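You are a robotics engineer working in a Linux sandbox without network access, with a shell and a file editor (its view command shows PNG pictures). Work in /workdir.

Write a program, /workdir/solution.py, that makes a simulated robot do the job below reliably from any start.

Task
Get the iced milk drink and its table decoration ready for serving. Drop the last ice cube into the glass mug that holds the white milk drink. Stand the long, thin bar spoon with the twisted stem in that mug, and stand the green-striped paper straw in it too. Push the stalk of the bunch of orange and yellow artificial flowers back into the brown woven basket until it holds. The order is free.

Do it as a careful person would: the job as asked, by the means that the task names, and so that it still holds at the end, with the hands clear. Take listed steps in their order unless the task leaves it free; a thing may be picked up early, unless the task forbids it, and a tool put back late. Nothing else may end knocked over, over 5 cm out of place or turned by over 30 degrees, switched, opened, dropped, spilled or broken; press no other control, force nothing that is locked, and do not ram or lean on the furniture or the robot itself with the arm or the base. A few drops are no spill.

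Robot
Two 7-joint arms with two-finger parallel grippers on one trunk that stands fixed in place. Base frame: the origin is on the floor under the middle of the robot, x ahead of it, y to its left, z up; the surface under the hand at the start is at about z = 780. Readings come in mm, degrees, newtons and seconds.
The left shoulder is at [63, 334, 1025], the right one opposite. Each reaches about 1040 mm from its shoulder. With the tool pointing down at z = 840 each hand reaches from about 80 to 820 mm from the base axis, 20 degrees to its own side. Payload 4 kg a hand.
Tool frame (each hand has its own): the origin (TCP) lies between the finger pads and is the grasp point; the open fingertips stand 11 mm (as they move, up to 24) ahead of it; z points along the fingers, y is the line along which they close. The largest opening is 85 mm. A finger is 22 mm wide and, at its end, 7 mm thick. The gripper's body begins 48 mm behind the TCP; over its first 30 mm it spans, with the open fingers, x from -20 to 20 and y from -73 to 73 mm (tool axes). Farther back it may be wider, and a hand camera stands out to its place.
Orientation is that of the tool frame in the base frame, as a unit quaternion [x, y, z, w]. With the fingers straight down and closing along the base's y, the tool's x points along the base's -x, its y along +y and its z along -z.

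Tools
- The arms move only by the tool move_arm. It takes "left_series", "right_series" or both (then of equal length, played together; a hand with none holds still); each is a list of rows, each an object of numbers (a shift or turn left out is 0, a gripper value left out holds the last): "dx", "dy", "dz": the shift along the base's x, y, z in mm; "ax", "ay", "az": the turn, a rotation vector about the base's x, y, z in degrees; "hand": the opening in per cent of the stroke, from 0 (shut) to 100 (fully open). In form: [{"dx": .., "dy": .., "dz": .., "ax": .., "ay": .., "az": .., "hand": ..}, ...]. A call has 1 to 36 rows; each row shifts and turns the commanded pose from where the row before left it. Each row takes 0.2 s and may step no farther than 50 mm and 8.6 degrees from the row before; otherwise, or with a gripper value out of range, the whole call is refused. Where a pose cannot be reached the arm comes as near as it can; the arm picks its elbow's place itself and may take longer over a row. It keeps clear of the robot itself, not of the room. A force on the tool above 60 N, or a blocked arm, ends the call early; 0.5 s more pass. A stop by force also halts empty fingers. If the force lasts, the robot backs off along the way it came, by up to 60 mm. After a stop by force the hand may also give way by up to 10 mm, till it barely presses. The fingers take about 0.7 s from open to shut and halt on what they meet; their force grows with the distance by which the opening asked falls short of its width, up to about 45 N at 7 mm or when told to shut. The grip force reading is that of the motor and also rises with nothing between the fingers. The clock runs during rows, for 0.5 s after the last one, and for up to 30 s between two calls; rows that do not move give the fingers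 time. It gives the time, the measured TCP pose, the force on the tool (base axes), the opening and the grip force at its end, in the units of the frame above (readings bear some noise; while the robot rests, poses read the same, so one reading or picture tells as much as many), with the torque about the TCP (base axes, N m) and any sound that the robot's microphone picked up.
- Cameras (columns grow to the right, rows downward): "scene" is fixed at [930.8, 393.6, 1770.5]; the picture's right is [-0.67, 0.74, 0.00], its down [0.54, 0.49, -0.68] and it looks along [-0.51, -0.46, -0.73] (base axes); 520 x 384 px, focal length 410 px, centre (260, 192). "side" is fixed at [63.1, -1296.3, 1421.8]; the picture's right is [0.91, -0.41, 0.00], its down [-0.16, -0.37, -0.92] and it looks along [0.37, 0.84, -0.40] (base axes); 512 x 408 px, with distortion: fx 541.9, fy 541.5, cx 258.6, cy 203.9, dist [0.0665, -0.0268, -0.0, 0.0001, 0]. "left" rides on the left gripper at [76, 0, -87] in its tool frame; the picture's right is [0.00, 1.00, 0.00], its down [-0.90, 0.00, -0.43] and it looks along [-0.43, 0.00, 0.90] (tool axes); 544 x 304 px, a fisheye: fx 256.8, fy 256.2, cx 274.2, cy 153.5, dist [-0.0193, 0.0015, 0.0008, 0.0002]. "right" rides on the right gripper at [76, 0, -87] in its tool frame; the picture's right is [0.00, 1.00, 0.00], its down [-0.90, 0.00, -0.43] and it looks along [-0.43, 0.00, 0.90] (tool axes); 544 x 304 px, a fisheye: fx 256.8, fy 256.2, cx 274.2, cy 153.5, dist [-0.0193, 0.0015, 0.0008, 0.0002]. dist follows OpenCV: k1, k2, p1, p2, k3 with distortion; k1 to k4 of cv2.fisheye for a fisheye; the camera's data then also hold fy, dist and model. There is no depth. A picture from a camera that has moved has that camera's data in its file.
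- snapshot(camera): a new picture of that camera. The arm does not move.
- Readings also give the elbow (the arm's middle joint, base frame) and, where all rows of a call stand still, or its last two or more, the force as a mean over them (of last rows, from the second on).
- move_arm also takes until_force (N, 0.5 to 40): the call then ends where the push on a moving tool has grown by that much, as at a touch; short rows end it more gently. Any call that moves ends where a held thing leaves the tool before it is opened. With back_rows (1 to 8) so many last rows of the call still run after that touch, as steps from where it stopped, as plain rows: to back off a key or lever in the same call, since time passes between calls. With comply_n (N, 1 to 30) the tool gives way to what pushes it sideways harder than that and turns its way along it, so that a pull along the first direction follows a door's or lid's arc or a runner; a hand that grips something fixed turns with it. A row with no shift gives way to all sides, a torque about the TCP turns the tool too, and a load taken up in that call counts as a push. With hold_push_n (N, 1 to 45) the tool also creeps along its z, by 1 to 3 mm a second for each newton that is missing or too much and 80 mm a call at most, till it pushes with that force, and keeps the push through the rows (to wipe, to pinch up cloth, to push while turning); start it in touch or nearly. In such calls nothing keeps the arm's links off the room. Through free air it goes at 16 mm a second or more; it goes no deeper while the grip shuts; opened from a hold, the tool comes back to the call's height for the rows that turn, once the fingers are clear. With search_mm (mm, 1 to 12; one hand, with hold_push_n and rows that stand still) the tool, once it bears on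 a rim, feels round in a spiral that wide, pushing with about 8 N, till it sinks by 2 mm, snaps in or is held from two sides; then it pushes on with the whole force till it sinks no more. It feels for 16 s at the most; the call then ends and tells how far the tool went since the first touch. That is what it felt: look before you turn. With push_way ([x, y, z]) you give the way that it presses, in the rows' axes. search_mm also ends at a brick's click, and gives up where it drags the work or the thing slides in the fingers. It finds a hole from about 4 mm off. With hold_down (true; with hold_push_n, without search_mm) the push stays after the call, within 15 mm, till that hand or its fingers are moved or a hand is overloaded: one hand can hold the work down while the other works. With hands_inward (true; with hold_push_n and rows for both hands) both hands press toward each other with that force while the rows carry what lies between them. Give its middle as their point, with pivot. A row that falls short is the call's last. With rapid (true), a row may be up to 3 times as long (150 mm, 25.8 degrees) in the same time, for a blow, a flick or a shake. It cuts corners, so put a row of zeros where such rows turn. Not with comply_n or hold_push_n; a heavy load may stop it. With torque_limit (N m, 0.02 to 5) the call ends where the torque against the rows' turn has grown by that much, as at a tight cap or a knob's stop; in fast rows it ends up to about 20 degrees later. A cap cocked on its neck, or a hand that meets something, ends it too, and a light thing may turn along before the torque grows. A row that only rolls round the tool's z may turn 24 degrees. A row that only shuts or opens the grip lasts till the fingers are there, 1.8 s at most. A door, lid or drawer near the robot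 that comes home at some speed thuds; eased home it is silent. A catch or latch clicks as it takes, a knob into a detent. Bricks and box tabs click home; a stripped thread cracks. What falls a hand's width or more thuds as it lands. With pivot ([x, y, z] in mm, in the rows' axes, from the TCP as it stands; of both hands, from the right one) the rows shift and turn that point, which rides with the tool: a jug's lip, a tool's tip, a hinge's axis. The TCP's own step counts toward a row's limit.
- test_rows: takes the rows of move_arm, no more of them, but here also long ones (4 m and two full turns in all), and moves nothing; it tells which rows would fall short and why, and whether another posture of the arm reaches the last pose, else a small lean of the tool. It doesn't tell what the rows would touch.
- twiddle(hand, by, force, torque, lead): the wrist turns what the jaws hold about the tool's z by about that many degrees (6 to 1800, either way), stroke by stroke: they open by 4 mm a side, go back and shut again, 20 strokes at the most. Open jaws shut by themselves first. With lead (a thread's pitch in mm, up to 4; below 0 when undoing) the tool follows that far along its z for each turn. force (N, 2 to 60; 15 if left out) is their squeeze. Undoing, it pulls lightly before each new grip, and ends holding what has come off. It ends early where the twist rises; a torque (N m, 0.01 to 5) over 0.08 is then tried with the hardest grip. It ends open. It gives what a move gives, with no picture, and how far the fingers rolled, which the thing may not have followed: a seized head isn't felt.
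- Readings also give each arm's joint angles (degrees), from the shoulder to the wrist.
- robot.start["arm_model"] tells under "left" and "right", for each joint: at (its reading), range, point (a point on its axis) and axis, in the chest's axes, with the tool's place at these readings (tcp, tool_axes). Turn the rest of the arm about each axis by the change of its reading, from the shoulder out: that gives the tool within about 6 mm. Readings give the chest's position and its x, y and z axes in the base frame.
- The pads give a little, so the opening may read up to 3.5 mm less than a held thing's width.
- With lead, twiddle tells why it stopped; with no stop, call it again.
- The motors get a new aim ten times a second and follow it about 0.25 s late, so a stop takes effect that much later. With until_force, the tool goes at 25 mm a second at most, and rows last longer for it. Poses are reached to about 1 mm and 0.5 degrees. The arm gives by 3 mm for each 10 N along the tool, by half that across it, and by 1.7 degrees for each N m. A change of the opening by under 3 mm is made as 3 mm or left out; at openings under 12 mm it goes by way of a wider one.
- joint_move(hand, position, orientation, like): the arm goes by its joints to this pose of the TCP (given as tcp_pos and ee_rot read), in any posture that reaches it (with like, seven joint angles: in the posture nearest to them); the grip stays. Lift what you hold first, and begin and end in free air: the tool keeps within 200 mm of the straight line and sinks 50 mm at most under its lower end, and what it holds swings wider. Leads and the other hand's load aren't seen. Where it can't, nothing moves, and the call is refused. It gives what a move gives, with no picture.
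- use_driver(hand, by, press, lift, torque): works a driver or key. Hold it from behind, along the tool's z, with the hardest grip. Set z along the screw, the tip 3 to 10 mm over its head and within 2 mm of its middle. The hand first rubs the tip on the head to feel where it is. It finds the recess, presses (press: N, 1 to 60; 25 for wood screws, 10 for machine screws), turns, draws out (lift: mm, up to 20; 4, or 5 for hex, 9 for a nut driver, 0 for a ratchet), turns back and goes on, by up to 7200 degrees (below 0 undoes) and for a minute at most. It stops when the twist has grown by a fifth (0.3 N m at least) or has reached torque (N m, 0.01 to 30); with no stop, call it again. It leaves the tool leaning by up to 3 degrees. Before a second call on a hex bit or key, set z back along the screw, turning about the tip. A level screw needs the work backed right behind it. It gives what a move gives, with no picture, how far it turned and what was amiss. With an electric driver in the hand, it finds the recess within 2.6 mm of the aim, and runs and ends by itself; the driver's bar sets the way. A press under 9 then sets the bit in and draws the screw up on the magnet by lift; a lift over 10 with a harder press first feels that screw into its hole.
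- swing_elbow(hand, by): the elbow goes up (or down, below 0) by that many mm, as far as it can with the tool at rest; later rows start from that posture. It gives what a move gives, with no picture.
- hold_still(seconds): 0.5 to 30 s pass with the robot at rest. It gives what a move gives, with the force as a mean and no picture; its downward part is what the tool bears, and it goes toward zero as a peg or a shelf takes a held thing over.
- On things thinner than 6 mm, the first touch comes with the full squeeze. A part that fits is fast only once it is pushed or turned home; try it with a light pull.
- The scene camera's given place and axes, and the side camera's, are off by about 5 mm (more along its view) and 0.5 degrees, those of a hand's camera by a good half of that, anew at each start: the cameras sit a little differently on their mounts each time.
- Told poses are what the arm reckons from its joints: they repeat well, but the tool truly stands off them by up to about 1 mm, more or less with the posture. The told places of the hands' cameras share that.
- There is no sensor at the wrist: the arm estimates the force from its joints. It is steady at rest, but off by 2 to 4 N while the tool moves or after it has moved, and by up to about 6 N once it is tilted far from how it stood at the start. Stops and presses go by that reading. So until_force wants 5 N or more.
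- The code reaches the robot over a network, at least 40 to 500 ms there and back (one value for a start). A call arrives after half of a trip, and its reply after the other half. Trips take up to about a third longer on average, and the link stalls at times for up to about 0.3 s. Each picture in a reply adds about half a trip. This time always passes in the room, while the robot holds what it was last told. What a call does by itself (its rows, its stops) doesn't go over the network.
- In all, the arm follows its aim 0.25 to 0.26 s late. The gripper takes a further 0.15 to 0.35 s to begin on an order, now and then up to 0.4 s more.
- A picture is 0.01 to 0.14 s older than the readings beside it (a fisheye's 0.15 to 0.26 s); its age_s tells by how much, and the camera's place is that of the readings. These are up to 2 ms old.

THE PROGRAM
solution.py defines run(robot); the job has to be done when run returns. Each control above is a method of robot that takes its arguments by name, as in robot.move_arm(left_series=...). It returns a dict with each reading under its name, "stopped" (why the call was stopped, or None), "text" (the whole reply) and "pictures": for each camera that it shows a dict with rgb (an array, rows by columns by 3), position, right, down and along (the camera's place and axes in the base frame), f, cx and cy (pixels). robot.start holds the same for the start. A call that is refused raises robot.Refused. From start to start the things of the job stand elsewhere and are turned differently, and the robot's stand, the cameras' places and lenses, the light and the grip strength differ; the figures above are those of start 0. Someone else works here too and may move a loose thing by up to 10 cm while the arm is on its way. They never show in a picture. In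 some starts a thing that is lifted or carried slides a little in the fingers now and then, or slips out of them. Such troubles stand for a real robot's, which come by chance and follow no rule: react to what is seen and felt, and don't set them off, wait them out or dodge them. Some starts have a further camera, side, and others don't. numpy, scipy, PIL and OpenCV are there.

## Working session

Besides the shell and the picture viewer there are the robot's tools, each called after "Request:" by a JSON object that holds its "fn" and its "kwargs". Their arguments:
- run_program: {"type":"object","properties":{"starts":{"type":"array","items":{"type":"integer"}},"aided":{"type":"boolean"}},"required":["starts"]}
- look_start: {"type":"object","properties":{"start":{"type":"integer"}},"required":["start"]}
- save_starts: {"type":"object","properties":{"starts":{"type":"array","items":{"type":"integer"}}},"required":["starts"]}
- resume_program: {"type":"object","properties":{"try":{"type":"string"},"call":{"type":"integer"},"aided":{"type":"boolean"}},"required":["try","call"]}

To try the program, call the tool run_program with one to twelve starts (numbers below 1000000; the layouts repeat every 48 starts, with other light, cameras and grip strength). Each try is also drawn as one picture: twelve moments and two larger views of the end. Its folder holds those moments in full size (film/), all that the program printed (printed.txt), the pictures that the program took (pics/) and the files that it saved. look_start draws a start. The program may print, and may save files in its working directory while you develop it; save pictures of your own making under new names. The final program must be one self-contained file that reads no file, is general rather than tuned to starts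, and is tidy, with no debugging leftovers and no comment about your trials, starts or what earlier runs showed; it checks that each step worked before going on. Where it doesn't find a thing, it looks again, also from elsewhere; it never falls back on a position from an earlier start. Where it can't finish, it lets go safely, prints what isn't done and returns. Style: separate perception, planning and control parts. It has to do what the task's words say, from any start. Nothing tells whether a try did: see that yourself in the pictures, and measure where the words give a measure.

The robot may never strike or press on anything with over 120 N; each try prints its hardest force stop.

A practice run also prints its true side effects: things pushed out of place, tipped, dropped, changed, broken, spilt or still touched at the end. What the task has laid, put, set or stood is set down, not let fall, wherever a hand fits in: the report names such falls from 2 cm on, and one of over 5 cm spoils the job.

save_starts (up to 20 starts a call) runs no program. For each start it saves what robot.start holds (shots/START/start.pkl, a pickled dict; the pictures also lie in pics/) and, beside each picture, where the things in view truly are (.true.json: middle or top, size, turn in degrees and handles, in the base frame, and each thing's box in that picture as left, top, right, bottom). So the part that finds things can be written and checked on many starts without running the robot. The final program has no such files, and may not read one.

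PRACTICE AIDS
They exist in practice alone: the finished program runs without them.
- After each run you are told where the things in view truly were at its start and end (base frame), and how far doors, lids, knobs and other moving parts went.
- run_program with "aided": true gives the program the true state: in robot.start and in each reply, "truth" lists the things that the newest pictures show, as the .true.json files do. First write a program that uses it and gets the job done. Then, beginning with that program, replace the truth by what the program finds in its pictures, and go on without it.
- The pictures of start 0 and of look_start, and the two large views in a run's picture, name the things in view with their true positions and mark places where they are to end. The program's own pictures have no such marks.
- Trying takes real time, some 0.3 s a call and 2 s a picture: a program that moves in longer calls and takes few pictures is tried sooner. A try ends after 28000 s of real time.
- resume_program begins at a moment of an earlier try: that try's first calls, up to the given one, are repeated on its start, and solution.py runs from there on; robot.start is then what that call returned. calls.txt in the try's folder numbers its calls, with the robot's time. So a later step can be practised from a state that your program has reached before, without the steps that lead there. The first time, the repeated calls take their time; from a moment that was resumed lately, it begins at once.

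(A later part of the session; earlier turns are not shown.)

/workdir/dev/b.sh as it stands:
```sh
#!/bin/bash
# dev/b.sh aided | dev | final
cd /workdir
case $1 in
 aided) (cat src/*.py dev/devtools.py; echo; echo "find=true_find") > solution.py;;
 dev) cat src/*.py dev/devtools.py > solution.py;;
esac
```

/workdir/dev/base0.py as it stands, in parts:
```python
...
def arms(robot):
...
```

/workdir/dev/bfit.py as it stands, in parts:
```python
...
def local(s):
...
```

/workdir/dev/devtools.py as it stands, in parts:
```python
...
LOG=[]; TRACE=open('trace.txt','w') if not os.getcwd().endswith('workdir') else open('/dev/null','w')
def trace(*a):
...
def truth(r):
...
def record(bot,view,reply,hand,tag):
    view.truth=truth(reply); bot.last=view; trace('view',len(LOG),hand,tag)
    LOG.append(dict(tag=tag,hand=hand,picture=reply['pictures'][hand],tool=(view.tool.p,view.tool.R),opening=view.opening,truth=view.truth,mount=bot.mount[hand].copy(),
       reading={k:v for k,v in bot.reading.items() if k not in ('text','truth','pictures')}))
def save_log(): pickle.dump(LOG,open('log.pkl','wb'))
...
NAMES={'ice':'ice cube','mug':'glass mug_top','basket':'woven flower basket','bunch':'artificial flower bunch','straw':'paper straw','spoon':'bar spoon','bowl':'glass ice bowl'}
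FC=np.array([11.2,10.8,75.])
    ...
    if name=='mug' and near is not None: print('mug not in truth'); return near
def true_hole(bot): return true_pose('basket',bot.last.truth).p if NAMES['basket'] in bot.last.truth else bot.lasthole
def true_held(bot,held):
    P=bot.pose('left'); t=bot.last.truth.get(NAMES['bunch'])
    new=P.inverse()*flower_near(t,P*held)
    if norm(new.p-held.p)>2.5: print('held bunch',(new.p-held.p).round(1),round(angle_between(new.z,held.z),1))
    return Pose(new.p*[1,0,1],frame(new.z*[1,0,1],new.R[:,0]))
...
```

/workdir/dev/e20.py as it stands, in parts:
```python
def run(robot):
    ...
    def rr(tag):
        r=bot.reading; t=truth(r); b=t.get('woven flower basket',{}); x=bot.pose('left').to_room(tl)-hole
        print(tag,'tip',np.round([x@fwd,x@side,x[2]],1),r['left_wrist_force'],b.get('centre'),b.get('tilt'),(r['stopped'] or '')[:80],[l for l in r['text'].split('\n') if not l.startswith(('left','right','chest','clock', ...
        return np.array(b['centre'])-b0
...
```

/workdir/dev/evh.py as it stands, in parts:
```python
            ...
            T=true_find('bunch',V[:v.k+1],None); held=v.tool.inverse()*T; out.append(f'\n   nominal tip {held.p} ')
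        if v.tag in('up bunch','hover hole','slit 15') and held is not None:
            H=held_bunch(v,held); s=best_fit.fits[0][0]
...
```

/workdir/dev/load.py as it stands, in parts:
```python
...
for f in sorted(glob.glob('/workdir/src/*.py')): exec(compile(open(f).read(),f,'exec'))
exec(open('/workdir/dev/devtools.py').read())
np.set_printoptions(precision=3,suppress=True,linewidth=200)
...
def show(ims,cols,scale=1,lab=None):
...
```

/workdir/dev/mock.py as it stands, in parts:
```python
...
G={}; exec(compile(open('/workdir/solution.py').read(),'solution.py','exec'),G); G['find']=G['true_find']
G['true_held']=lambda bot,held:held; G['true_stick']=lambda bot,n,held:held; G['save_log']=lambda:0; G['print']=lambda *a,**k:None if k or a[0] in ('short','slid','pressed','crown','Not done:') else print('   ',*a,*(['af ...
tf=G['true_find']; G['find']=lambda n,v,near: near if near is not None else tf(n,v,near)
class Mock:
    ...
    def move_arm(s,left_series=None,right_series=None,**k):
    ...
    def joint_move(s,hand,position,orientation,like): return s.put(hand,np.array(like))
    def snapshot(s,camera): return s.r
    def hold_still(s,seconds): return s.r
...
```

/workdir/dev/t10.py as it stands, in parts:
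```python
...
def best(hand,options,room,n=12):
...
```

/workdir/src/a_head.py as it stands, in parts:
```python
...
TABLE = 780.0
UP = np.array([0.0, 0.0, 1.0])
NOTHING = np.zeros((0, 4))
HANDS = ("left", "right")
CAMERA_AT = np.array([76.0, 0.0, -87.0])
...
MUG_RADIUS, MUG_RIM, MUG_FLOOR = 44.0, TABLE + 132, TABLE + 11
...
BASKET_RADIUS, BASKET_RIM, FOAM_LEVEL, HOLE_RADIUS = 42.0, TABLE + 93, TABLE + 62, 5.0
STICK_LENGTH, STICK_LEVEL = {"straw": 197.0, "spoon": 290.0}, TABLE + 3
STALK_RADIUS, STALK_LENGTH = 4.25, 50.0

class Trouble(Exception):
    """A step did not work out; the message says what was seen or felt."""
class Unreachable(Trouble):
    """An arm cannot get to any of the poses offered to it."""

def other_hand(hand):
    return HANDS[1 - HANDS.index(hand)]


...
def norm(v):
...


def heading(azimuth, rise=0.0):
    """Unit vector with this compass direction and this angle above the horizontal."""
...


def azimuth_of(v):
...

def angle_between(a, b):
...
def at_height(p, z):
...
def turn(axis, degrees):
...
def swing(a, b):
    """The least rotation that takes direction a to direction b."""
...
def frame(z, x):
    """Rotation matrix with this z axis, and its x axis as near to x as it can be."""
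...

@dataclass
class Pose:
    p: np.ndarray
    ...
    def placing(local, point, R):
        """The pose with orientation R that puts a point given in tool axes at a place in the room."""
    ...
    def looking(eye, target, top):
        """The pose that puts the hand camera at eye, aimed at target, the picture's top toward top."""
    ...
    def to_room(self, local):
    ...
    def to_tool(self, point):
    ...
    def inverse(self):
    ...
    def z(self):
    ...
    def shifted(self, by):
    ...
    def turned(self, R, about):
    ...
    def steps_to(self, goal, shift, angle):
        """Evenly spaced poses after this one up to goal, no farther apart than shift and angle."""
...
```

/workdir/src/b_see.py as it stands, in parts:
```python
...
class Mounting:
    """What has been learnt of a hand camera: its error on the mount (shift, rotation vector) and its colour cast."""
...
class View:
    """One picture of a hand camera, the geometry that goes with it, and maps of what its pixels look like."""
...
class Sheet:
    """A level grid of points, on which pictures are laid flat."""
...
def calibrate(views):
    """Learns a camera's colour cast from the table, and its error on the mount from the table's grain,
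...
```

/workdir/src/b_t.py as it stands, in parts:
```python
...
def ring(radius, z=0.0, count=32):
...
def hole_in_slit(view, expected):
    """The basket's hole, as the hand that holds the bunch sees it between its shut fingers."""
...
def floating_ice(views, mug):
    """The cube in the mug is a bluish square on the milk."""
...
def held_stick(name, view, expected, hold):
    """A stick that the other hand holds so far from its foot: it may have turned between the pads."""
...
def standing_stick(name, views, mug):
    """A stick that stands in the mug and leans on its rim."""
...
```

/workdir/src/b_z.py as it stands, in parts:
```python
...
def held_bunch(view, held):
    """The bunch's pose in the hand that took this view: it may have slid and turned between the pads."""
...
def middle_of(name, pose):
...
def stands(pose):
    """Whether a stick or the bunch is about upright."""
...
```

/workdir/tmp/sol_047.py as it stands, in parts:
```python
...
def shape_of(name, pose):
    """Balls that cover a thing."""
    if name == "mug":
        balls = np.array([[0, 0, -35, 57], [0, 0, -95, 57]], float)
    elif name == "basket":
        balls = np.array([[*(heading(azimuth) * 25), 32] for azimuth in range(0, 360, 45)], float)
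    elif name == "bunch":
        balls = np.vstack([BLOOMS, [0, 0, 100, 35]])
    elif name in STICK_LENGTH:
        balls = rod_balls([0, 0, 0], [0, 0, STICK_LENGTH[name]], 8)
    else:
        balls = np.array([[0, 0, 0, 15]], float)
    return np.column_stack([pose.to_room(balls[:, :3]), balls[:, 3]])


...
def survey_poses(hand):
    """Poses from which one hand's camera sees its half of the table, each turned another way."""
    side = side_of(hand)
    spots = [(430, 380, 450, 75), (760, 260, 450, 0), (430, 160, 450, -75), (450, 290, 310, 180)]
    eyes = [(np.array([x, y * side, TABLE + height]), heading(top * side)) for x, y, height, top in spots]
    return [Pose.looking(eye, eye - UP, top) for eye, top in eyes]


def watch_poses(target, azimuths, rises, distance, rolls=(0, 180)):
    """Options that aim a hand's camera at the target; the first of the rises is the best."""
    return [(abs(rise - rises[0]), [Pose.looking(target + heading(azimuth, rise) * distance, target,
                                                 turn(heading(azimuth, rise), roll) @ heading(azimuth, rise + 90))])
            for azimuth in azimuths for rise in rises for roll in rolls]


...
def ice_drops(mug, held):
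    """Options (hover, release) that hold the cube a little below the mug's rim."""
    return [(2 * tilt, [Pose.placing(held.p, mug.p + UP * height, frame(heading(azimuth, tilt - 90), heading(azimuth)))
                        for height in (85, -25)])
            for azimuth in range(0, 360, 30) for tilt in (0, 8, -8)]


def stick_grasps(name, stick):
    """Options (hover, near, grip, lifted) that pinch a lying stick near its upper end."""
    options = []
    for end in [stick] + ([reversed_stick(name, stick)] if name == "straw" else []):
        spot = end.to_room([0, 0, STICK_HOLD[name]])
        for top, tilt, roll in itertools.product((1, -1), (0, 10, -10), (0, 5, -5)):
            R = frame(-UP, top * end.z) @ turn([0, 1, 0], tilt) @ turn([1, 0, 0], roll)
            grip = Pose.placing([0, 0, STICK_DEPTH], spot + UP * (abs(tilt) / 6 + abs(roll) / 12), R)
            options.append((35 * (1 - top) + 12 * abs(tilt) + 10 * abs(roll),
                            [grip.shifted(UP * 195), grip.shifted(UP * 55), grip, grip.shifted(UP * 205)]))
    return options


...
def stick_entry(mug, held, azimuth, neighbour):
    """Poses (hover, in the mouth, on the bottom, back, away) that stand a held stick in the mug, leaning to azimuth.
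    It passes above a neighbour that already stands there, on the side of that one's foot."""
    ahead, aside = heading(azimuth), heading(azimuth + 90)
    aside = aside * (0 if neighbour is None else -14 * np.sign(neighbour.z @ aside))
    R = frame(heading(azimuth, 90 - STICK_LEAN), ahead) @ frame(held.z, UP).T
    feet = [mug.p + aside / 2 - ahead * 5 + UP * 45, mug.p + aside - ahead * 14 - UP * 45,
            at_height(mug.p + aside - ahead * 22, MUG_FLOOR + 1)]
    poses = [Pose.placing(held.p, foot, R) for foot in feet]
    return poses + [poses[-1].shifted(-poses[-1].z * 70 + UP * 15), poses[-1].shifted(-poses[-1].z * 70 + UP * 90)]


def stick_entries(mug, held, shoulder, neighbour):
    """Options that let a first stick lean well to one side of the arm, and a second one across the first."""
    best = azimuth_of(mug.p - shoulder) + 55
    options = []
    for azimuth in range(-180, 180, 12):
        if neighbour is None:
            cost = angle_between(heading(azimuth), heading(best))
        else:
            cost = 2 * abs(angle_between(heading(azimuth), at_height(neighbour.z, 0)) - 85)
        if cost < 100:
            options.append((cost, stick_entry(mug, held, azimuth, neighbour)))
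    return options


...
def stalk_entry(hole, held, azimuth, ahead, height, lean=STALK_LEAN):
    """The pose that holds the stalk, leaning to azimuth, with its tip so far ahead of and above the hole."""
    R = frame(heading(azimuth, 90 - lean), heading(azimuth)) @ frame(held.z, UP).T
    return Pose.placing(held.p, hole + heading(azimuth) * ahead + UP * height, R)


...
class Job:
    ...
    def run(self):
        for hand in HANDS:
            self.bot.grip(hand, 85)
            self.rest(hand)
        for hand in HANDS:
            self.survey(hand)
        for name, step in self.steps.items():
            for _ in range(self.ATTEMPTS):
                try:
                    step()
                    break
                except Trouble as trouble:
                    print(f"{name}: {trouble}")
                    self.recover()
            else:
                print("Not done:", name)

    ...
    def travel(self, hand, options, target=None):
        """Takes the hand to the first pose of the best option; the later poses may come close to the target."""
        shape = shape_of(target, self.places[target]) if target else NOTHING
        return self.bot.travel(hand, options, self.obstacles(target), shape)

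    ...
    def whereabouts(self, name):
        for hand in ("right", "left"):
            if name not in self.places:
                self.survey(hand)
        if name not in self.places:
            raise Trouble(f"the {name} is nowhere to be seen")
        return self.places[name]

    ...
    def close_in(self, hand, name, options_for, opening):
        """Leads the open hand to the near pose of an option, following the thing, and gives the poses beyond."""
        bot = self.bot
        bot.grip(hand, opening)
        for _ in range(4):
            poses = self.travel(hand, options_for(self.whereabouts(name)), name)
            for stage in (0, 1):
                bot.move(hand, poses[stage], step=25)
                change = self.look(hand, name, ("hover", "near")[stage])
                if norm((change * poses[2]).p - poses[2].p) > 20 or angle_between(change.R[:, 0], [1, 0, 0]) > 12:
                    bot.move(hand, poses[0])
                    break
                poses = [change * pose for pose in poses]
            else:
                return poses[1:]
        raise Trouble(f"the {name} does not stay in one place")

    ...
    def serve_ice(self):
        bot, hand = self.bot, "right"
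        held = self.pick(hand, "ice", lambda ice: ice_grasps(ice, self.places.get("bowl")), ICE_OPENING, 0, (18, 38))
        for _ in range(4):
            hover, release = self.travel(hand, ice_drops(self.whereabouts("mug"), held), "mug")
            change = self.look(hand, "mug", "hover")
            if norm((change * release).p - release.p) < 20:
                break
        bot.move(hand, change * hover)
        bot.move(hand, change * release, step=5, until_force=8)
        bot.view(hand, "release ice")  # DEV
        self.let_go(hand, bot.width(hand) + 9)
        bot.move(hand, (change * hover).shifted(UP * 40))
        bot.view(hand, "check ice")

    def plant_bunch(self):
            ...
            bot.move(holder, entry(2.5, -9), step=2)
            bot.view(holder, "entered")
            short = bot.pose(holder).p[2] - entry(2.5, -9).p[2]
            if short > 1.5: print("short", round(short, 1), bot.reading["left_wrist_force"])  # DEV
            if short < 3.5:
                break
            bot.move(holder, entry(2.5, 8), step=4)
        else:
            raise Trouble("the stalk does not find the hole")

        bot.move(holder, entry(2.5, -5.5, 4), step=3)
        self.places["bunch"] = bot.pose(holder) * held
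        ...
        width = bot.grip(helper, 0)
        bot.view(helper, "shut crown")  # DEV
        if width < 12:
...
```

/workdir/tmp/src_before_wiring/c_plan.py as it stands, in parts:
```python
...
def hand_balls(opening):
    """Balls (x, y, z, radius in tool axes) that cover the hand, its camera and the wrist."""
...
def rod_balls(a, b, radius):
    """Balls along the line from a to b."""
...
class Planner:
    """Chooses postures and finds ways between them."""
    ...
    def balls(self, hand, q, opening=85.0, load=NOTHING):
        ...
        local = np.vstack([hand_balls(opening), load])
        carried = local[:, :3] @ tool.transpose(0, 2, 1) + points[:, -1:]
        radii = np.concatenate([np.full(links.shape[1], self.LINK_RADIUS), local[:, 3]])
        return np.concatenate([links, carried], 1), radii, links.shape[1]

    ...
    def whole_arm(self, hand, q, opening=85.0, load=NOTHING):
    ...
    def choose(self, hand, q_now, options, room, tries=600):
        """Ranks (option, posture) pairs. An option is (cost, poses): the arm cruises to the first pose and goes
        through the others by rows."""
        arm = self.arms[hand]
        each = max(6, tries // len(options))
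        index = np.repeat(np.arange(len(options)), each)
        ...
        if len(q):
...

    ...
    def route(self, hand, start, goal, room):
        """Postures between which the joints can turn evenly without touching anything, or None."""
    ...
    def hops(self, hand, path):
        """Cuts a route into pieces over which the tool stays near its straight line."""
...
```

```bash
cd /workdir && cat > src/c_task.py <<'E'
@dataclass
class Hold:
    """How a part is taken: the opening on the way in, the widths that tell it is held, its depth along the fingers."""
    opening: float
    widths: tuple
    depth: float


HOLDS = {"ice": Hold(38, (18, 36), 14), "bunch": Hold(22, (5, 12), 19), "crown": Hold(44, (15, 26), 18),
         "spoon": Hold(28, (2, 9), 21.3), "straw": Hold(28, (3.5, 8), 21.3)}
STICK_HOLD, STICK_LEAN = {"straw": 168.0, "spoon": 212.0}, 22.0
STALK_HOLD, STALK_SLANT, STALK_LEAN = 39.0, 15.0, 10.0


def side_of(hand):
    return 1 if hand == "left" else -1


def shape_of(name, pose):
    """Balls that cover a thing."""
    if name == "mug":
        balls = np.array([[0, 0, -35, 57], [0, 0, -95, 57]], float)
    elif name == "basket":
        balls = np.column_stack([ring(25, 0, 8), np.full(8, 32)])
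    elif name == "bunch":
        balls = BLOOMS + [0, 0, 0, 3]
    elif name in STICK_LENGTH:
        balls = rod_balls([0, 0, 0], [0, 0, STICK_LENGTH[name]], 8)
        balls[:, 3] += stands(pose) * balls[:, 2] / 20
    else:
        balls = np.array([[0, 0, 0, 15]], float)
    return carried(balls, pose)


def rest_poses(hand):
    place = np.array([330, 500 * side_of(hand), TABLE + 370])
    return [(0, [Pose(place, frame(-UP, heading(azimuth)))]) for azimuth in range(0, 360, 90)]


def survey_poses(hand):
    """Poses from which one hand's camera sees its half of the table, each turned another way."""
    side = side_of(hand)
    spots = [(430, 380, 450, 75), (760, 260, 450, 0), (430, 160, 450, -75), (450, 290, 310, 180)]
    eyes = [(np.array([x, y * side, TABLE + height]), heading(top * side)) for x, y, height, top in spots]
    return [Pose.looking(eye, eye - UP, top) for eye, top in eyes]


def search_spots(last_seen):
    """Where to look for a thing: where it was last, then all over the table, the nearest spots first."""
    spots = list(Sheet(WORKTOP[0] + 130, WORKTOP[1] - 200, 220).at(TABLE).reshape(-1, 3))
    if last_seen is None:
        return spots
    return [at_height(last_seen, TABLE)] + sorted(spots, key=lambda spot: norm(spot - last_seen))


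def watch_poses(target, azimuths, rises, distance, rolls=(0, 90, 180, 270)):
    """Options that aim a hand's camera at the target; the first of the rises is the best."""
    options = []
    for azimuth, rise, roll in itertools.product(azimuths, rises, rolls):
        out = heading(azimuth, rise)
        pose = Pose.looking(target + out * distance, target, turn(out, roll) @ heading(azimuth, rise + 90))
        options.append((abs(rise - rises[0]), [pose]))
    return options


def ice_grasps(ice):
    """Options (hover, near, grip, lifted) that take the cube by two faces, best by those away from the bowl's wall."""
    options = []
    for quarter, tilt, top in itertools.product(range(4), (0, 12, 24, 34), (1, -1)):
        azimuth = azimuth_of(ice.R[:, 0]) + 90 * quarter
        R = frame(heading(azimuth, tilt - 90), top * heading(azimuth))
        grip = Pose.placing([0, 0, HOLDS["ice"].depth], ice.p + UP * (3 + tilt / 12), R)
        near = grip.shifted(-grip.z * 60)
        options.append((tilt + 150 * (quarter % 2), [near.shifted(UP * 135), near, grip, grip.shifted(UP * 175)]))
    return options


def ice_drops(held, mug):
    """Options (hover, release) that hold the cube a little below the mug's rim."""
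    options = []
    for azimuth, tilt in itertools.product(range(0, 360, 30), (0, 8, -8)):
        R = frame(heading(azimuth, tilt - 90), heading(azimuth))
        options.append((2 * abs(tilt), [Pose.placing(held.p, mug.p + UP * height, R) for height in (85, -25)]))
    return options


def reversed_stick(name, stick):
    return Pose(stick.to_room([0, 0, STICK_LENGTH[name]]), stick.R * [1, -1, -1])


def stick_grasps(name, stick):
    """Options (hover, near, grip, lifted) that pinch a lying stick near its upper end."""
    options = []
    for end in [stick] + ([reversed_stick(name, stick)] if name == "straw" else []):
        spot = end.to_room([0, 0, STICK_HOLD[name]])
        for top, tilt, roll in itertools.product((1, -1), (0, 10, -10), (0, 5, -5)):
            R = frame(-UP, top * end.z) @ turn([0, 1, 0], tilt) @ turn([1, 0, 0], roll)
            grip = Pose.placing([0, 0, HOLDS[name].depth], spot + UP * (abs(tilt) / 6 + abs(roll) / 12), R)
            options.append((35 * (1 - top) + 12 * abs(tilt) + 10 * abs(roll),
                            [grip.shifted(UP * height) for height in (195, 55, 0, 205)]))
    return options


def leaning(held, azimuth, lean):
    """The tool's orientation that lets a held rod lean so far to azimuth, away from the hand."""
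    return frame(heading(azimuth, 90 - lean), heading(azimuth)) @ frame(held.z, UP).T


def stick_entry(mug, held, azimuth, neighbour):
    """Poses (hover, in the mouth, on the bottom, back, away) that stand a held stick in the mug, leaning to azimuth.
    It passes above a neighbour that already stands there, on the side of that one's foot."""
    ahead, aside = heading(azimuth), heading(azimuth + 90)
    aside = aside * (-14 * np.sign(neighbour.z @ aside) if neighbour else 0)
    feet = [mug.p + aside / 2 - ahead * 5 + UP * 45, mug.p + aside - ahead * 14 - UP * 45,
            at_height(mug.p + aside - ahead * 22, MUG_FLOOR + 1)]
    poses = [Pose.placing(held.p, foot, leaning(held, azimuth, STICK_LEAN)) for foot in feet]
    back = poses[-1].shifted(-poses[-1].z * 70 + UP * 15)
    return poses + [back, Pose(at_height(back.p, TABLE + 340), back.R)]


def stick_entries(mug, held, shoulder, neighbour):
    """Options that let a first stick lean well to one side of the arm, and a second one across the first."""
    options = []
    for azimuth in range(-180, 180, 12):
        if neighbour:
            cost = 2 * abs(angle_between(heading(azimuth), at_height(neighbour.z, 0)) - 75)
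        else:
            cost = angle_between(heading(azimuth), heading(azimuth_of(mug.p - shoulder) + 45))
        if cost < 100:
            options.append((cost, stick_entry(mug, held, azimuth, neighbour)))
    return options


def stalk_grasps(bunch):
    """Options (hover, near, grip, lifted) that take the stalk crosswise, with the camera toward the blooms: best
    where the hand is clear of them, and the camera sees past them to the stalk's tip."""
    options = []
    for around in range(-180, 180, 10):
        out = heading(around)
        R = frame(-turn(np.cross(out, UP), STALK_SLANT) @ out, UP)
        grip = Pose.placing([0, 0, HOLDS["bunch"].depth], UP * STALK_HOLD, R)
        near = grip.shifted(43 * out - 25 * UP)
        hand = clearance(carried(hand_balls(HOLDS["bunch"].opening), grip), BLOOMS)
        sight = clearance(rod_balls(grip.to_room(CAMERA_AT), out * 10, 0), BLOOMS)
        grip, near = bunch * grip, bunch * near
        if grip.z[2] < -0.45:
            cost = 12 * max(0, 5 - hand) + 20 * np.clip(10 - sight, 0, 5) + 20 * (1 + grip.z[2])
            options.append((cost, [near.shifted(UP * 160), near, grip, grip.shifted(UP * 200)]))
    return options


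def stalk_entry(hole, held, azimuth, ahead, height, lean=STALK_LEAN):
    """The pose that holds the stalk, leaning to azimuth, with its tip so far ahead of and above the hole."""
    return Pose.placing(held.p, hole + heading(azimuth) * ahead + UP * height, leaning(held, azimuth, lean))


def stalk_entries(held, shoulder, basket):
    """Options (hover, close, in) that bring the stalk to the basket, leaning away from the arm."""
    toward = azimuth_of(basket.p - shoulder)
    return [(4 * abs(extra + 20), [stalk_entry(basket.p, held, toward + extra, ahead, height)
                                   for ahead, height in ((-20, 125), (8, 15), (3, -10))])
            for extra in range(-40, 41, 5)]


def crown_grasps(bunch):
    """Options (hover, near, pinch) that take the topmost berry ball of a bunch that stands: best from above, with
    the lower corners of the fingers clear of the blooms beside it."""
    hold, options = HOLDS["crown"], []
    corners = np.array([(x, y * side, 20, 3) for x in (-8, 8) for y in (13, 19, 26) for side in (1, -1)])
    beside = carried(np.array([(42, -14, 116, 9), (14, 11, 120, 13)]), bunch)
    for azimuth, pitch in itertools.product(range(-180, 180, 12), (88, 70, 55, 45, 36)):
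        R = frame(heading(azimuth, -pitch), heading(azimuth, 90 - pitch))
        pinch = Pose.placing([-3 * R[2, 0], 0, hold.depth], bunch.to_room(CROWN), R)
        cramped = max(0, 6 - clearance(carried(corners, pinch), beside))
        options.append(((88 - pitch) / 2 + 6 * cramped,
                        [pinch.shifted(-pinch.z * 90 + UP * 25), pinch.shifted(-pinch.z * 50), pinch]))
    return options


def put_backs(name, origin, held):
    """Options (hover, down) that set a held thing down where it was taken from."""
    options = []
    for yaw in range(-180, 180, 30) if name == "bunch" else (0,):
        down = origin.turned(turn(UP, yaw), middle_of(name, origin)) * held.inverse()
        if down.z[2] < -0.3:
            options.append((abs(yaw) / 3, [down.shifted(UP * 205), down.shifted(UP * 2)]))
    return options


E
python - <<'E'
s=open('/workdir/src/c_plan.py').read()
s=s.replace('''@dataclass
class Room:''','''def carried(balls, pose):
    return np.column_stack([pose.to_room(balls[:, :3]), balls[:, 3]])


def clearance(balls, others):
    return (norm(balls[:, None, :3] - others[:, :3]) - balls[:, None, 3] - others[:, 3]).min()


@dataclass
class Room:''')
s=s.replace('''        arm = self.arms[hand]
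        each = max(6''','''        if not options:
            return []
        arm = self.arms[hand]
        each = max(6''')
s=s.replace("carried = local[:, :3] @ tool","held = local[:, :3] @ tool").replace("np.concatenate([links, carried], 1)","np.concatenate([links, held], 1)")
open('/workdir/src/c_plan.py','w').write(s)
E
cat > src/d_control.py <<'E'
# ======================================================================================
# Control
# ======================================================================================

class Robot:
    """Moves the arms and the fingers, takes pictures and keeps the latest readings."""

    STROKE = 85.0

    def __init__(self, robot):
        self.robot = robot
        self.reading = robot.start
        self.planner = Planner(robot.start)
        self.aim = {hand: self.pose(hand) for hand in HANDS}
        self.load = {hand: NOTHING for hand in HANDS}
        self.mounting = {hand: Mounting() for hand in HANDS}

    def pose(self, hand):
        rotation = Rotation.from_quat(self.reading[hand + "_ee_rot"]).as_matrix()
        return Pose(np.array(self.reading[hand + "_tcp_pos"]), rotation)

    def joints(self, hand):
        return np.array(self.reading[hand + "_joint angles"])

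    def width(self, hand):
        return self.reading[hand + "_width"]

    def squeeze(self, hand):
        return self.reading[hand + "_grip_force"]

    def push(self, hand):
        """The force with which the hand presses down."""
        return self.reading[hand + "_wrist_force"][2]

    def heard(self, sound):
        return any(line.startswith("heard") and sound in line for line in self.reading["text"].splitlines())

    def holds(self, hand, hold):
        return hold.widths[0] < self.width(hand) < hold.widths[1] and self.squeeze(hand) > 1.5

    def settle(self):
        self.reading = self.robot.hold_still(seconds=0.5)

    def view(self, hand, tag=""):
        self.settle()
        reply = self.robot.snapshot(camera=hand)
        view = View(reply["pictures"][hand], self.pose(hand), self.width(hand), self.mounting[hand])
        record(self, view, reply, hand, tag)  # DEV
        return view

    def take(self, hand, reply):
        """Keeps the readings of a call that moved a hand; gives the reason if it was stopped."""
        self.reading = reply
        if reply["stopped"]:
            self.aim[hand] = self.pose(hand)
        return reply["stopped"]

    def send(self, hand, rows, **options):
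        reply = self.robot.move_arm(**{hand + "_series": rows}, **options)
        trace("rows", hand, len(rows), options, reply)  # DEV
        return self.take(hand, reply)

    def feel(self, hand, *goals, step=30.0, **options):
        """Leads the tool through the poses by rows; gives the reason if it was stopped."""
        poses = [self.aim[hand]]
        for goal in goals:
            poses += poses[-1].steps_to(goal, step, min(8.0, step / 3))
        rows = []
        for a, b in zip(poses, poses[1:]):
            values = np.concatenate([b.p - a.p, Rotation.from_matrix(b.R @ a.R.T).as_rotvec(degrees=True)])
            rows.append(dict(zip(("dx", "dy", "dz", "ax", "ay", "az"), map(float, values))))
        for first in range(0, len(rows), 36):
            stopped = self.send(hand, rows[first:first + 36], **options)
            if stopped:
                return stopped
        self.aim[hand] = poses[-1]
        return None

    def move(self, hand, *goals, **options):
        """Leads the tool through the poses by rows, where nothing should be in its way."""
        stopped = self.feel(hand, *goals, **options)
        if stopped:
            raise Trouble(f"the {hand} hand was {stopped}")

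    def leave(self, hand, *goals, step=15.0):
        """Leads the tool out of a narrow place, and goes on if a thing slips from it on the way."""
        for goal in goals:
            if self.feel(hand, goal, step=step):
                self.feel(hand, goal, step=step)

    @contextmanager
    def venture(self, hand, *way_out):
        """However the block ends, the hand leaves by these poses."""
        try:
            yield
        finally:
            self.leave(hand, *way_out)

    def grip(self, hand, opening):
        rows = [{"hand": float(np.clip(100 * opening / self.STROKE, 0, 100))}]
        if self.send(hand, rows):
            self.send(hand, rows)

    def grip_gently(self, hand, width):
        """Takes a thin-walled thing. The fingers land up to a millimetre off what is asked, so they are asked for
        just under its width, and anew until they bear on it."""
        for under in np.linspace(0.3, 0.7, 14):
            self.grip(hand, width - under)
            if self.squeeze(hand) >= 3.5:
                return
            self.grip(hand, width + 8)

    def hop(self, hand, q):
        """Goes to a nearby posture by the joints, or by rows where that is refused; tells whether it got there."""
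        goal = self.planner.arms[hand].pose(q)
        try:
            reply = self.robot.joint_move(hand=hand, position=goal.p.tolist(), like=q.tolist(),
                                          orientation=Rotation.from_matrix(goal.R).as_quat().tolist())
        except self.robot.Refused:
            trace("refused")  # DEV
            self.move(hand, goal)
        else:
            trace("hop", hand, "", "", reply)  # DEV
            self.aim[hand] = goal
            if self.take(hand, reply):
                raise Trouble(f"the {hand} hand was {reply['stopped']}")
        return np.abs(self.joints(hand) - q).max() < 20 and norm(self.pose(hand).p - goal.p) < 10

    def travel(self, hand, options, things, target=NOTHING):
        """Cruises to the first pose of the best option that can be reached, and gives that option's poses."""
        other = other_hand(hand)
        other_arm = self.planner.whole_arm(other, self.joints(other), self.width(other), self.load[other])
        room = Room(other_arm, things, target, self.load[hand], self.width(hand))
        for tries in (600, 1200, 2400):
            ranked = self.planner.choose(hand, self.joints(hand), options, room, tries)
            trace("ranked", hand, len(options), [(int(i), round(c)) for i, _, c in ranked[:4]])  # DEV
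            for index, posture, _ in ranked[:5]:
                path = self.planner.route(hand, self.joints(hand), posture, room)
                if path is None:
                    continue
                if all(self.hop(hand, q) for q in self.planner.hops(hand, path)):
                    return options[index][1]
                break
        raise Unreachable(f"the {hand} arm finds no way to where it is needed")


E
cat > src/e_job.py <<'E'
@dataclass
class Burden:
    """A thing in a hand: its name, the way it is held, its pose in the hand and the pose it was taken from."""
    name: str
    hold: Hold
    pose: Pose
    origin: Pose


class Worker:
    """Knows where the things are and which hand holds what; looks for things, takes them up and sets them down."""

    def __init__(self, robot):
        self.bot = Robot(robot)
        self.places = {}
        self.last_seen = {}
        self.burdens = {}

    def travel(self, hand, options, target=None, extra=NOTHING):
        """Takes the hand to the first pose of the best option; the later poses may come close to the target."""
        shapes = {name: shape_of(name, pose) for name, pose in self.places.items()}
        shape = shapes.pop(target, NOTHING)
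        return self.bot.travel(hand, options, np.vstack([extra, *shapes.values()]), shape)

    def rest(self, hand):
        options = rest_poses(hand)
        if norm(self.bot.pose(hand).p - options[0][1][0].p) > 20:
            self.travel(hand, options)

    def survey(self):
        """Looks over the whole table with both hands' cameras, calibrates these and notes what they show."""
        for hand in HANDS:
            self.bot.grip(hand, Robot.STROKE)
            self.rest(hand)
        views = {hand: [] for hand in HANDS}
        for hand in HANDS:
            for pose in survey_poses(hand):
                with suppress(Unreachable):
                    self.travel(hand, [(0, [pose])])
                    views[hand].append(self.bot.view(hand, "survey"))
            self.rest(hand)
            calibrate(views[hand])
        for name in FINDERS:
            self.note(name, views["left"] + views["right"])

    def note(self, name, views, around=None):
        """Looks for a thing in the views, where it was or else around a spot, and notes and gives its pose."""
        expected = self.places.get(name)
        self.forget(name)
        found = FINDERS[name](views, middle_of(name, expected) if expected else around, expected)
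        judged(name, views, found)  # DEV
        if found:
            self.places[name] = found
        return found

    def forget(self, name):
        if name in self.places:
            self.last_seen[name] = middle_of(name, self.places.pop(name))

    def look(self, hand, name, tag=""):
        """Finds a thing anew from where the hand is; gives how it has moved since."""
        before = self.places[name]
        if not self.note(name, [self.bot.view(hand, tag + " " + name)]):
            raise Trouble(f"the {name} is not seen where it was")
        return self.places[name] * before.inverse()

    def views_of(self, spot, rises=(70, 80, 60), distance=330):
        """Two views of a spot from different sides, by the empty hand that is nearest to it."""
        hand = min(HANDS, key=lambda h: (h in self.burdens, norm(spot - self.bot.planner.arms[h].shoulder)))
        self.rest(other_hand(hand))
        self.bot.grip(hand, Robot.STROKE)
        views, azimuths = [], np.arange(0, 360, 45)
        with suppress(Unreachable):
            for _ in range(2):
                self.travel(hand, watch_poses(spot, azimuths, rises, distance))
                views.append(self.bot.view(hand, "inspect"))
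                azimuths = azimuth_of(views[0].eye.p - spot) + np.arange(90, 271, 30)
        return views

    def whereabouts(self, name):
        """The pose of a thing; if that is not known, the table is searched for it."""
        for spot in search_spots(self.last_seen.get(name)):
            if name not in self.places:
                views = self.views_of(spot + UP * 30)
                if views:
                    self.note(name, views, spot)
        if name not in self.places:
            raise Missing(f"the {name} is nowhere to be seen")
        return self.places[name]

    def approach(self, hand, name, options_for, opening=None):
        """Takes the hand to the first pose of an option, following the thing, and gives the option's poses."""
        for _ in range(4):
            options = options_for(self.whereabouts(name))
            if opening:
                self.bot.grip(hand, opening)
            poses = self.travel(hand, options, name)
            change = self.look(hand, name, "hover")
            if is_slight(change, poses[-1].p, 20):
                return [change * pose for pose in poses]
        raise Trouble(f"the {name} does not stay in one place")

    def seize(self, hand, name, hold, options_for):
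        """Shuts the fingers on a thing and gives the poses of the option used; else the hand backs out again."""
        bot = self.bot
        hover, near, grip, *beyond = self.approach(hand, name, options_for, hold.opening)
        way_out = [hover]
        try:
            bot.move(hand, hover, near, step=25)
            before, change = self.places[name], self.look(hand, name, "near")
            if not is_slight(change, grip.p, 12):
                raise Trouble(f"the {name} has been moved")
            if name == "bunch" and not stands(before):
                self.places[name] = before
            else:
                near, grip = change * near, change * grip
            way_out = [near, hover]
            bot.move(hand, near)
            if bot.feel(hand, grip, step=5, until_force=12) and norm(bot.pose(hand).p - grip.p) > 3:
                raise Trouble(f"the fingers meet something on their way to the {name}")
            bot.view(hand, "at " + name)  # DEV
            bot.grip_gently(hand, STRAW_WIDTH) if name == "straw" else bot.grip(hand, 0)
            if not bot.holds(hand, hold):
                raise Trouble(f"the fingers stand at {bot.width(hand):.0f} mm and do not hold the {name}")
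        except Trouble:
            bot.grip(hand, hold.opening)
            bot.leave(hand, *way_out)
            raise
        return [hover, near, grip, *beyond]

    def bear(self, hand, burden):
        self.burdens[hand] = burden
        self.bot.load[hand] = shape_of(burden.name, burden.pose)

    def pick(self, hand, name, options_for):
        """Takes a thing up, unless the hand has it already; gives its pose in the hand."""
        if hand not in self.burdens:
            self.whereabouts(name)
            self.rest(other_hand(hand))
            _, _, grip, lifted = self.seize(hand, name, HOLDS[name], options_for)
            origin = self.places.pop(name)
            if name == "straw" and origin.to_tool(grip.p)[2] < STICK_LENGTH[name] / 2:
                origin = reversed_stick(name, origin)
            self.bear(hand, Burden(name, HOLDS[name], grip.inverse() * origin, origin))
            self.bot.leave(hand, grip.shifted(UP * (lifted.p[2] - self.bot.aim[hand].p[2])), step=12)
        self.make_sure(hand)
        return self.burdens[hand].pose

    def make_sure(self, hand):
        if not self.bot.holds(hand, self.burdens[hand].hold):
            raise Trouble(f"the {self.burdens[hand].name} has slipped out of the {hand} hand")

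    def let_go(self, hand, opening):
        burden = self.burdens.pop(hand)
        self.last_seen[burden.name] = middle_of(burden.name, self.bot.pose(hand) * burden.pose)
        self.bot.load[hand] = NOTHING
        self.bot.grip(hand, opening)

    def take_stock(self):
        """Finds out which hand has lost what it held."""
        self.bot.settle()
        for hand, burden in list(self.burdens.items()):
            if not self.bot.holds(hand, burden.hold):
                self.let_go(hand, burden.hold.opening)

    def put_back(self, hand):
        """Sets what the hand holds down where it was taken from."""
        bot, burden = self.bot, self.burdens[hand]
        self.rest(other_hand(hand))
        hover, down = self.travel(hand, put_backs(burden.name, burden.origin, burden.pose))
        bot.move(hand, down.shifted(UP * 30), step=12)
        bot.feel(hand, down, step=4, until_force=6)
        self.let_go(hand, burden.hold.opening)
        back = bot.aim[hand].shifted(-down.z * 90)
        bot.leave(hand, back, Pose(at_height(back.p, hover.p[2] + 30), back.R))


def is_slight(change, point, limit):
    """Whether a change of pose shifts a point by less than the limit, and turns it little."""
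    return norm(change.to_room(point) - point) < limit and Rotation.from_matrix(change.R).magnitude() < math.radians(15)


# ======================================================================================
# The job
# ======================================================================================

class Job(Worker):
    """Carries out the four steps, checks each, and tries again where one has failed."""

    ATTEMPTS = 7
    STEPS = {"ice": "drop the ice cube into the mug", "bunch": "push the flowers into the basket",
             "spoon": "stand the bar spoon in the mug", "straw": "stand the straw in the mug"}

    def __init__(self, robot):
        super().__init__(robot)
        self.done = set()
        self.pressed_home = False

    def run(self):
        try:
            self.survey()
            for name in self.STEPS:
                self.carry_out(name)
            for hand in HANDS:
                self.rest(hand)
        except Trouble as trouble:
            print(f"Giving up: {trouble}")
        undone = [text for name, text in self.STEPS.items() if name not in self.done]
        print("Not done: " + "; ".join(undone) if undone else "The drink and its decoration are ready.")

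    def carry_out(self, name):
        step = {"ice": self.serve_ice, "bunch": self.plant_bunch}.get(name, partial(self.stand_stick, name))
        for _ in range(self.ATTEMPTS):
            try:
                self.attempt(name, step)
            except Missing as missing:
                print(f"{name}: {missing}")
                break
            if name in self.done:
                return
        for hand in list(self.burdens):
            self.put_back(hand)

    def attempt(self, name, step):
        """Does a step as far as it goes; once the thing is out of the hands, looks whether it is where it belongs."""
        for part in (step, partial(self.check, name)):
            try:
                part()
            except Missing:
                raise
            except Trouble as trouble:
                print(f"{name}: {trouble}")
                trace("TROUBLE", trouble)  # DEV
                self.take_stock()

    def check(self, name):
        if self.burdens or (name in self.places and (name == "ice" or not stands(self.places[name]))):
            return
        if name != "bunch":
            self.inspect_mug(name)
        elif name in self.places:
            self.inspect_basket()

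    def inspect_mug(self, name):
        """Looks into the mug for this thing, and for where the sticks that were put there now stand."""
        views = self.views_of(self.whereabouts("mug").p)
        mug = views and self.note("mug", views)
        if not mug:
            raise Trouble("the mug is not seen where it was")
        if name == "ice" and floating_ice(views, mug):
            self.done.add(name)
        for stick in STICK_LENGTH.keys() & (self.done | {name}):
            found = standing_stick(stick, views, mug)
            judged(stick, views, found)  # DEV
            if found:
                self.places[stick] = found
                self.done.add(stick)
            elif stick not in self.done:
                self.forget(stick)

    def inspect_basket(self):
        """Looks whether the bunch stands upright and deep in the foam."""
        views = self.views_of(self.places["bunch"].to_room(BUNCH_MIDDLE), (55, 65, 75), 280)
        bunch = views and self.note("bunch", views)
        if bunch and self.pressed_home and bunch.p[2] < FOAM_LEVEL - 32 and angle_between(bunch.z, UP) < 8:
            self.done.add("bunch")

    def serve_ice(self, hand="right"):
        bot = self.bot
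        held = self.pick(hand, "ice", ice_grasps)
        self.whereabouts("mug")
        self.rest(other_hand(hand))
        hover, release = self.approach(hand, "mug", partial(ice_drops, held))
        with bot.venture(hand, hover):
            bot.move(hand, hover)
            bot.move(hand, release, step=5, until_force=8)
            bot.view(hand, "release ice")  # DEV
            self.let_go(hand, bot.width(hand) + 9)

    def stand_stick(self, name, hand="right", watcher="left"):
        """One hand holds the stick over the mug; the other one's camera tells how the two stand to each other."""
        bot = self.bot
        held = self.pick(hand, name, partial(stick_grasps, name))
        if "mug" not in self.places:
            self.inspect_mug(None)
        mug, neighbour = self.places["mug"], next((self.places[n] for n in STICK_LENGTH if n in self.done), None)
        self.rest(watcher)
        poses = self.travel(hand, stick_entries(mug, held, bot.planner.arms[hand].shoulder, neighbour), "mug")
        azimuth = azimuth_of((poses[0] * held).z)
        swept = np.vstack([carried(hand_balls(HOLDS[name].opening) + [0, 0, 0, 15], pose) for pose in poses])
        bot.grip(watcher, Robot.STROKE)
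        for sides in ((90, 75, 105), (55, 125)):
            azimuths = [azimuth + sign * side for sign in (1, -1) for side in sides]
            self.travel(watcher, watch_poses(mug.p + UP * 50, azimuths, (45, 35, 55), 320, (0, 90, 270)), extra=swept)
            view = bot.view(watcher, "watch " + name)
            self.confirm_mug(view)
            seen = held_stick(name, view, bot.pose(hand) * held, STICK_HOLD[name])
            judged(name, [view], seen)  # DEV
            if seen:
                held = bot.pose(hand).inverse() * seen
                self.bear(hand, Burden(name, HOLDS[name], held, self.burdens[hand].origin))
                break
        self.make_sure(hand)
        hover, mouth, bottom, back, away = stick_entry(self.places["mug"], held, azimuth, neighbour)
        try:
            bot.move(hand, hover, step=15)
            bot.move(hand, mouth, step=5, until_force=6)
            self.confirm_mug(bot.view(watcher, "mouth " + name))
            bot.feel(hand, bottom, step=5, until_force=5)
            if bot.pose(hand).p[2] > bottom.p[2] + 30:
                raise Trouble(f"the {name} is stopped above the mug's bottom")
        except Trouble:
            bot.leave(hand, hover)
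            raise
        bot.view(watcher, "bottom " + name)  # DEV
        self.places[name] = bot.pose(hand) * held
        self.let_go(hand, 20)
        bot.leave(hand, back, away)

    def confirm_mug(self, view):
        before = self.places["mug"]
        if not self.note("mug", [view]) or norm(self.places["mug"].p - before.p) > 15:
            self.forget("mug")
            raise Trouble("the mug is not seen where it was")

    def plant_bunch(self, holder="left", presser="right"):
        """One hand sets the stalk's tip into the hole. Its fingers cannot follow the stalk past the basket's rim,
        so the other hand takes the bunch over at the top and presses it home."""
        bot = self.bot
        if presser in self.burdens:
            self.put_back(presser)
        if "bunch" in self.places and stands(self.places["bunch"]):
            self.rest(holder)
            way_out = self.take_crown(presser)
        else:
            self.pick(holder, "bunch", stalk_grasps)
            hover, hole, azimuth = self.aim_stalk(holder, presser)
            try:
                self.thread_stalk(holder, hole, azimuth)
                way_out = self.take_crown(presser)
            except Trouble:
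                self.places.pop("bunch", None)
                self.rest(presser)
                bot.leave(holder, hover)
                raise
            self.let_go(holder, HOLDS["bunch"].opening)
            back = bot.aim[holder].shifted(-bot.aim[holder].z * 140)
            bot.leave(holder, back)
            bot.view(holder, "backed")  # DEV
        try:
            self.press_home(presser, *way_out)
        finally:
            if bot.pose(holder).p[2] < TABLE + 200:
                bot.leave(holder, bot.aim[holder].shifted(UP * 140))

    def measure_bunch(self, hand, view):
        self.make_sure(hand)
        burden = self.burdens[hand]
        held = held_bunch(view, burden.pose)
        judged("bunch", [view], held and view.tool * held)  # DEV
        self.bear(hand, Burden("bunch", burden.hold, held or burden.pose, burden.origin))
        return self.burdens[hand].pose

    def aim_stalk(self, hand, helper):
        """Brings the stalk over the basket; gives the pose there, the hole's place and the azimuth of the lean."""
        bot, shoulder = self.bot, self.bot.planner.arms[hand].shoulder
        for _ in range(3):
            basket = self.whereabouts("basket")
            self.rest(helper)
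            held = self.measure_bunch(hand, bot.view(hand, "held bunch"))
            hover = self.travel(hand, stalk_entries(held, shoulder, basket), "basket")[0]
            view = bot.view(hand, "hover hole")
            self.measure_bunch(hand, view)
            hole = hole_in_slit(view, basket)
            judged("basket", [view], hole)  # DEV
            if not hole:
                hole = self.note("basket", self.views_of(basket.p))
                if not hole or norm(hole.p - basket.p) > 5:
                    continue
                self.rest(helper)
                hover = self.travel(hand, stalk_entries(held, shoulder, hole), "basket")[0]
            return hover, hole, azimuth_of((hover * held).z)
        raise Trouble("the basket does not stay in one place")

    def thread_stalk(self, hand, hole, azimuth):
        """Sets the leaning stalk's tip on the foam before the hole and slides it forward till it drops in."""
        bot = self.bot

        def entry(ahead, height, aside=0.0, lean=STALK_LEAN):
            spot = hole.p + heading(azimuth + 90) * aside
            return stalk_entry(spot, self.burdens[hand].pose, azimuth, ahead, height, lean)

        bot.move(hand, entry(0, 45), step=15)
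        bot.move(hand, entry(8, 15), step=8, until_force=10)
        for aside in (0, 0, 2.5, -2.5, 5, -5):
            view = bot.view(hand, "slit 15")
            self.measure_bunch(hand, view)
            seen = hole_in_slit(view, hole)
            judged("basket", [view], seen)  # DEV
            hole = seen or hole
            bot.move(hand, entry(-3.5, 6, aside), step=6)
            bot.move(hand, entry(-3.5, -4, aside), step=2)
            bot.move(hand, entry(3.5, -4, aside), step=1)
            bot.move(hand, entry(2.5, -9, aside), step=2)
            bot.view(hand, "entered")  # DEV
            bot.settle()
            trace("short", round(bot.pose(hand).p[2] - bot.aim[hand].p[2], 1), bot.reading["left_wrist_force"])  # DEV
            if bot.pose(hand).p[2] < bot.aim[hand].p[2] + 3.5:
                bot.move(hand, entry(2.5, -5.5, aside, 4), step=3)
                self.places["basket"] = hole
                self.places["bunch"] = bot.pose(hand) * self.measure_bunch(hand, bot.view(hand, "handover"))
                bot.load[hand] = NOTHING
                return
            bot.move(hand, entry(2.5, 8, aside), entry(8, 15), step=4)
        raise Trouble("the stalk does not find the hole")

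    def take_crown(self, hand):
        """Pinches the topmost berry ball of the bunch whose stalk is in the hole; gives the way out from there."""
        for tries_left in (2, 1, 0):
            bunch = self.places["bunch"]
            try:
                hover, near, pinch = self.seize(hand, "bunch", HOLDS["crown"], crown_grasps)
            except Trouble as trouble:
                if not tries_left or isinstance(trouble, Unreachable):
                    raise
                print(f"bunch: {trouble}")
                self.places.setdefault("bunch", bunch)
            else:
                self.bot.view(hand, "shut crown")  # DEV
                origin = self.origin_of_bunch = self.burdens["left"].origin if "left" in self.burdens else self.origin_of_bunch
                self.bear(hand, Burden("bunch", HOLDS["crown"], pinch.inverse() * self.places.pop("bunch"), origin))
                return near, hover

    def press_home(self, hand, near, hover):
        """Sets the bunch upright, lets the stalk slide down the hole and presses till it snaps in."""
        bot, held = self.bot, self.burdens[hand].pose
        bunch = bot.aim[hand] * held
        upright = bot.aim[hand].turned(swing(bunch.z, UP), bunch.p)
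        home = upright.shifted(UP * (FOAM_LEVEL - 40 - bunch.p[2]))
        with suppress(Trouble):
            bot.move(hand, upright, step=5)
            bot.feel(hand, home.shifted(-UP * 10), step=5, until_force=8)
            trace("slid to", round(bot.pose(hand).p[2] - home.p[2], 1))  # DEV
            self.make_sure(hand)
            if bot.pose(hand).p[2] < home.p[2] + 14:
                for _ in range(7):
                    bot.move(hand, bot.aim[hand].shifted(-UP * 10), step=3)
                    self.pressed_home = bot.heard("snap") or bot.push(hand) > 48
                    if self.pressed_home:
                        break
        trace("pressed to", round(bot.pose(hand).p[2] - home.p[2], 1), self.pressed_home, bot.push(hand))  # DEV
        bot.leave(hand, bot.pose(hand).shifted(UP), step=10)
        bunch = bot.pose(hand) * held
        if bunch.p[2] > FOAM_LEVEL - 20 and bot.holds(hand, HOLDS["crown"]):
            bot.leave(hand, upright.shifted(UP * 140))
            raise Trouble("the stalk does not slide down the hole")
        self.places["bunch"] = bunch
        self.let_go(hand, bot.width(hand) + 12)
        back = bot.aim[hand].shifted(-bot.aim[hand].z * 60)
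        bot.leave(hand, back, back.shifted(UP * 80), step=10)


def run(robot):
    try:  # DEV
        Job(robot).run()
    finally:  # DEV
        save_log()  # DEV
E
python - <<'E'
s=open('/workdir/src/a_head.py').read()
s=s.replace('''def other_hand''','''class Missing(Trouble):
    """A thing is not found anywhere on the table."""


def other_hand''').replace('''STALK_RADIUS, STALK_LENGTH''','''STRAW_WIDTH = 6.0
STALK_RADIUS, STALK_LENGTH''',1)
open('/workdir/src/a_head.py','w').write(s)
s=open('/workdir/dev/devtools.py').read()
s=s.replace("mount=bot.mount[hand].copy(),","mount=bot.mounting[hand].error.copy(),")
s=s[:s.index('def true_hole')]+'''def judged(name,views,found):
    fits=getattr(best_fit,'fits',[]); s=' '.join('%.2f'%f[0] for f in fits[:6]); e=''
    t=next((v.truth[NAMES[name]] for v in views[::-1] if NAMES[name] in getattr(v,'truth',{})),None)
    if t is not None:
        c=np.array(t['top'] if name=='mug' else t['centre'],float)
        if found: e=(found.to_room(FC) if name=='bunch' else middle_of(name,found))-c; e='err '+str(np.round(e[:2] if name in('mug','basket') else e,1))+(' BIG' if norm(e[:2])>7 else '')
        else: e='true '+str(c)
    trace('FOUND' if found else 'NOTFOUND',name,found and np.round(middle_of(name,found)),e,'scores',s)
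    if LOG: LOG[-1].setdefault('found',[]).append((name,len(views),found and (found.p,found.R)))
'''
open('/workdir/dev/devtools.py','w').write(s)
E
dev/b.sh dev && python -c "exec(open('solution.py').read())" && wc solution.py
```

```text
 1884 10432 89316 solution.py
```

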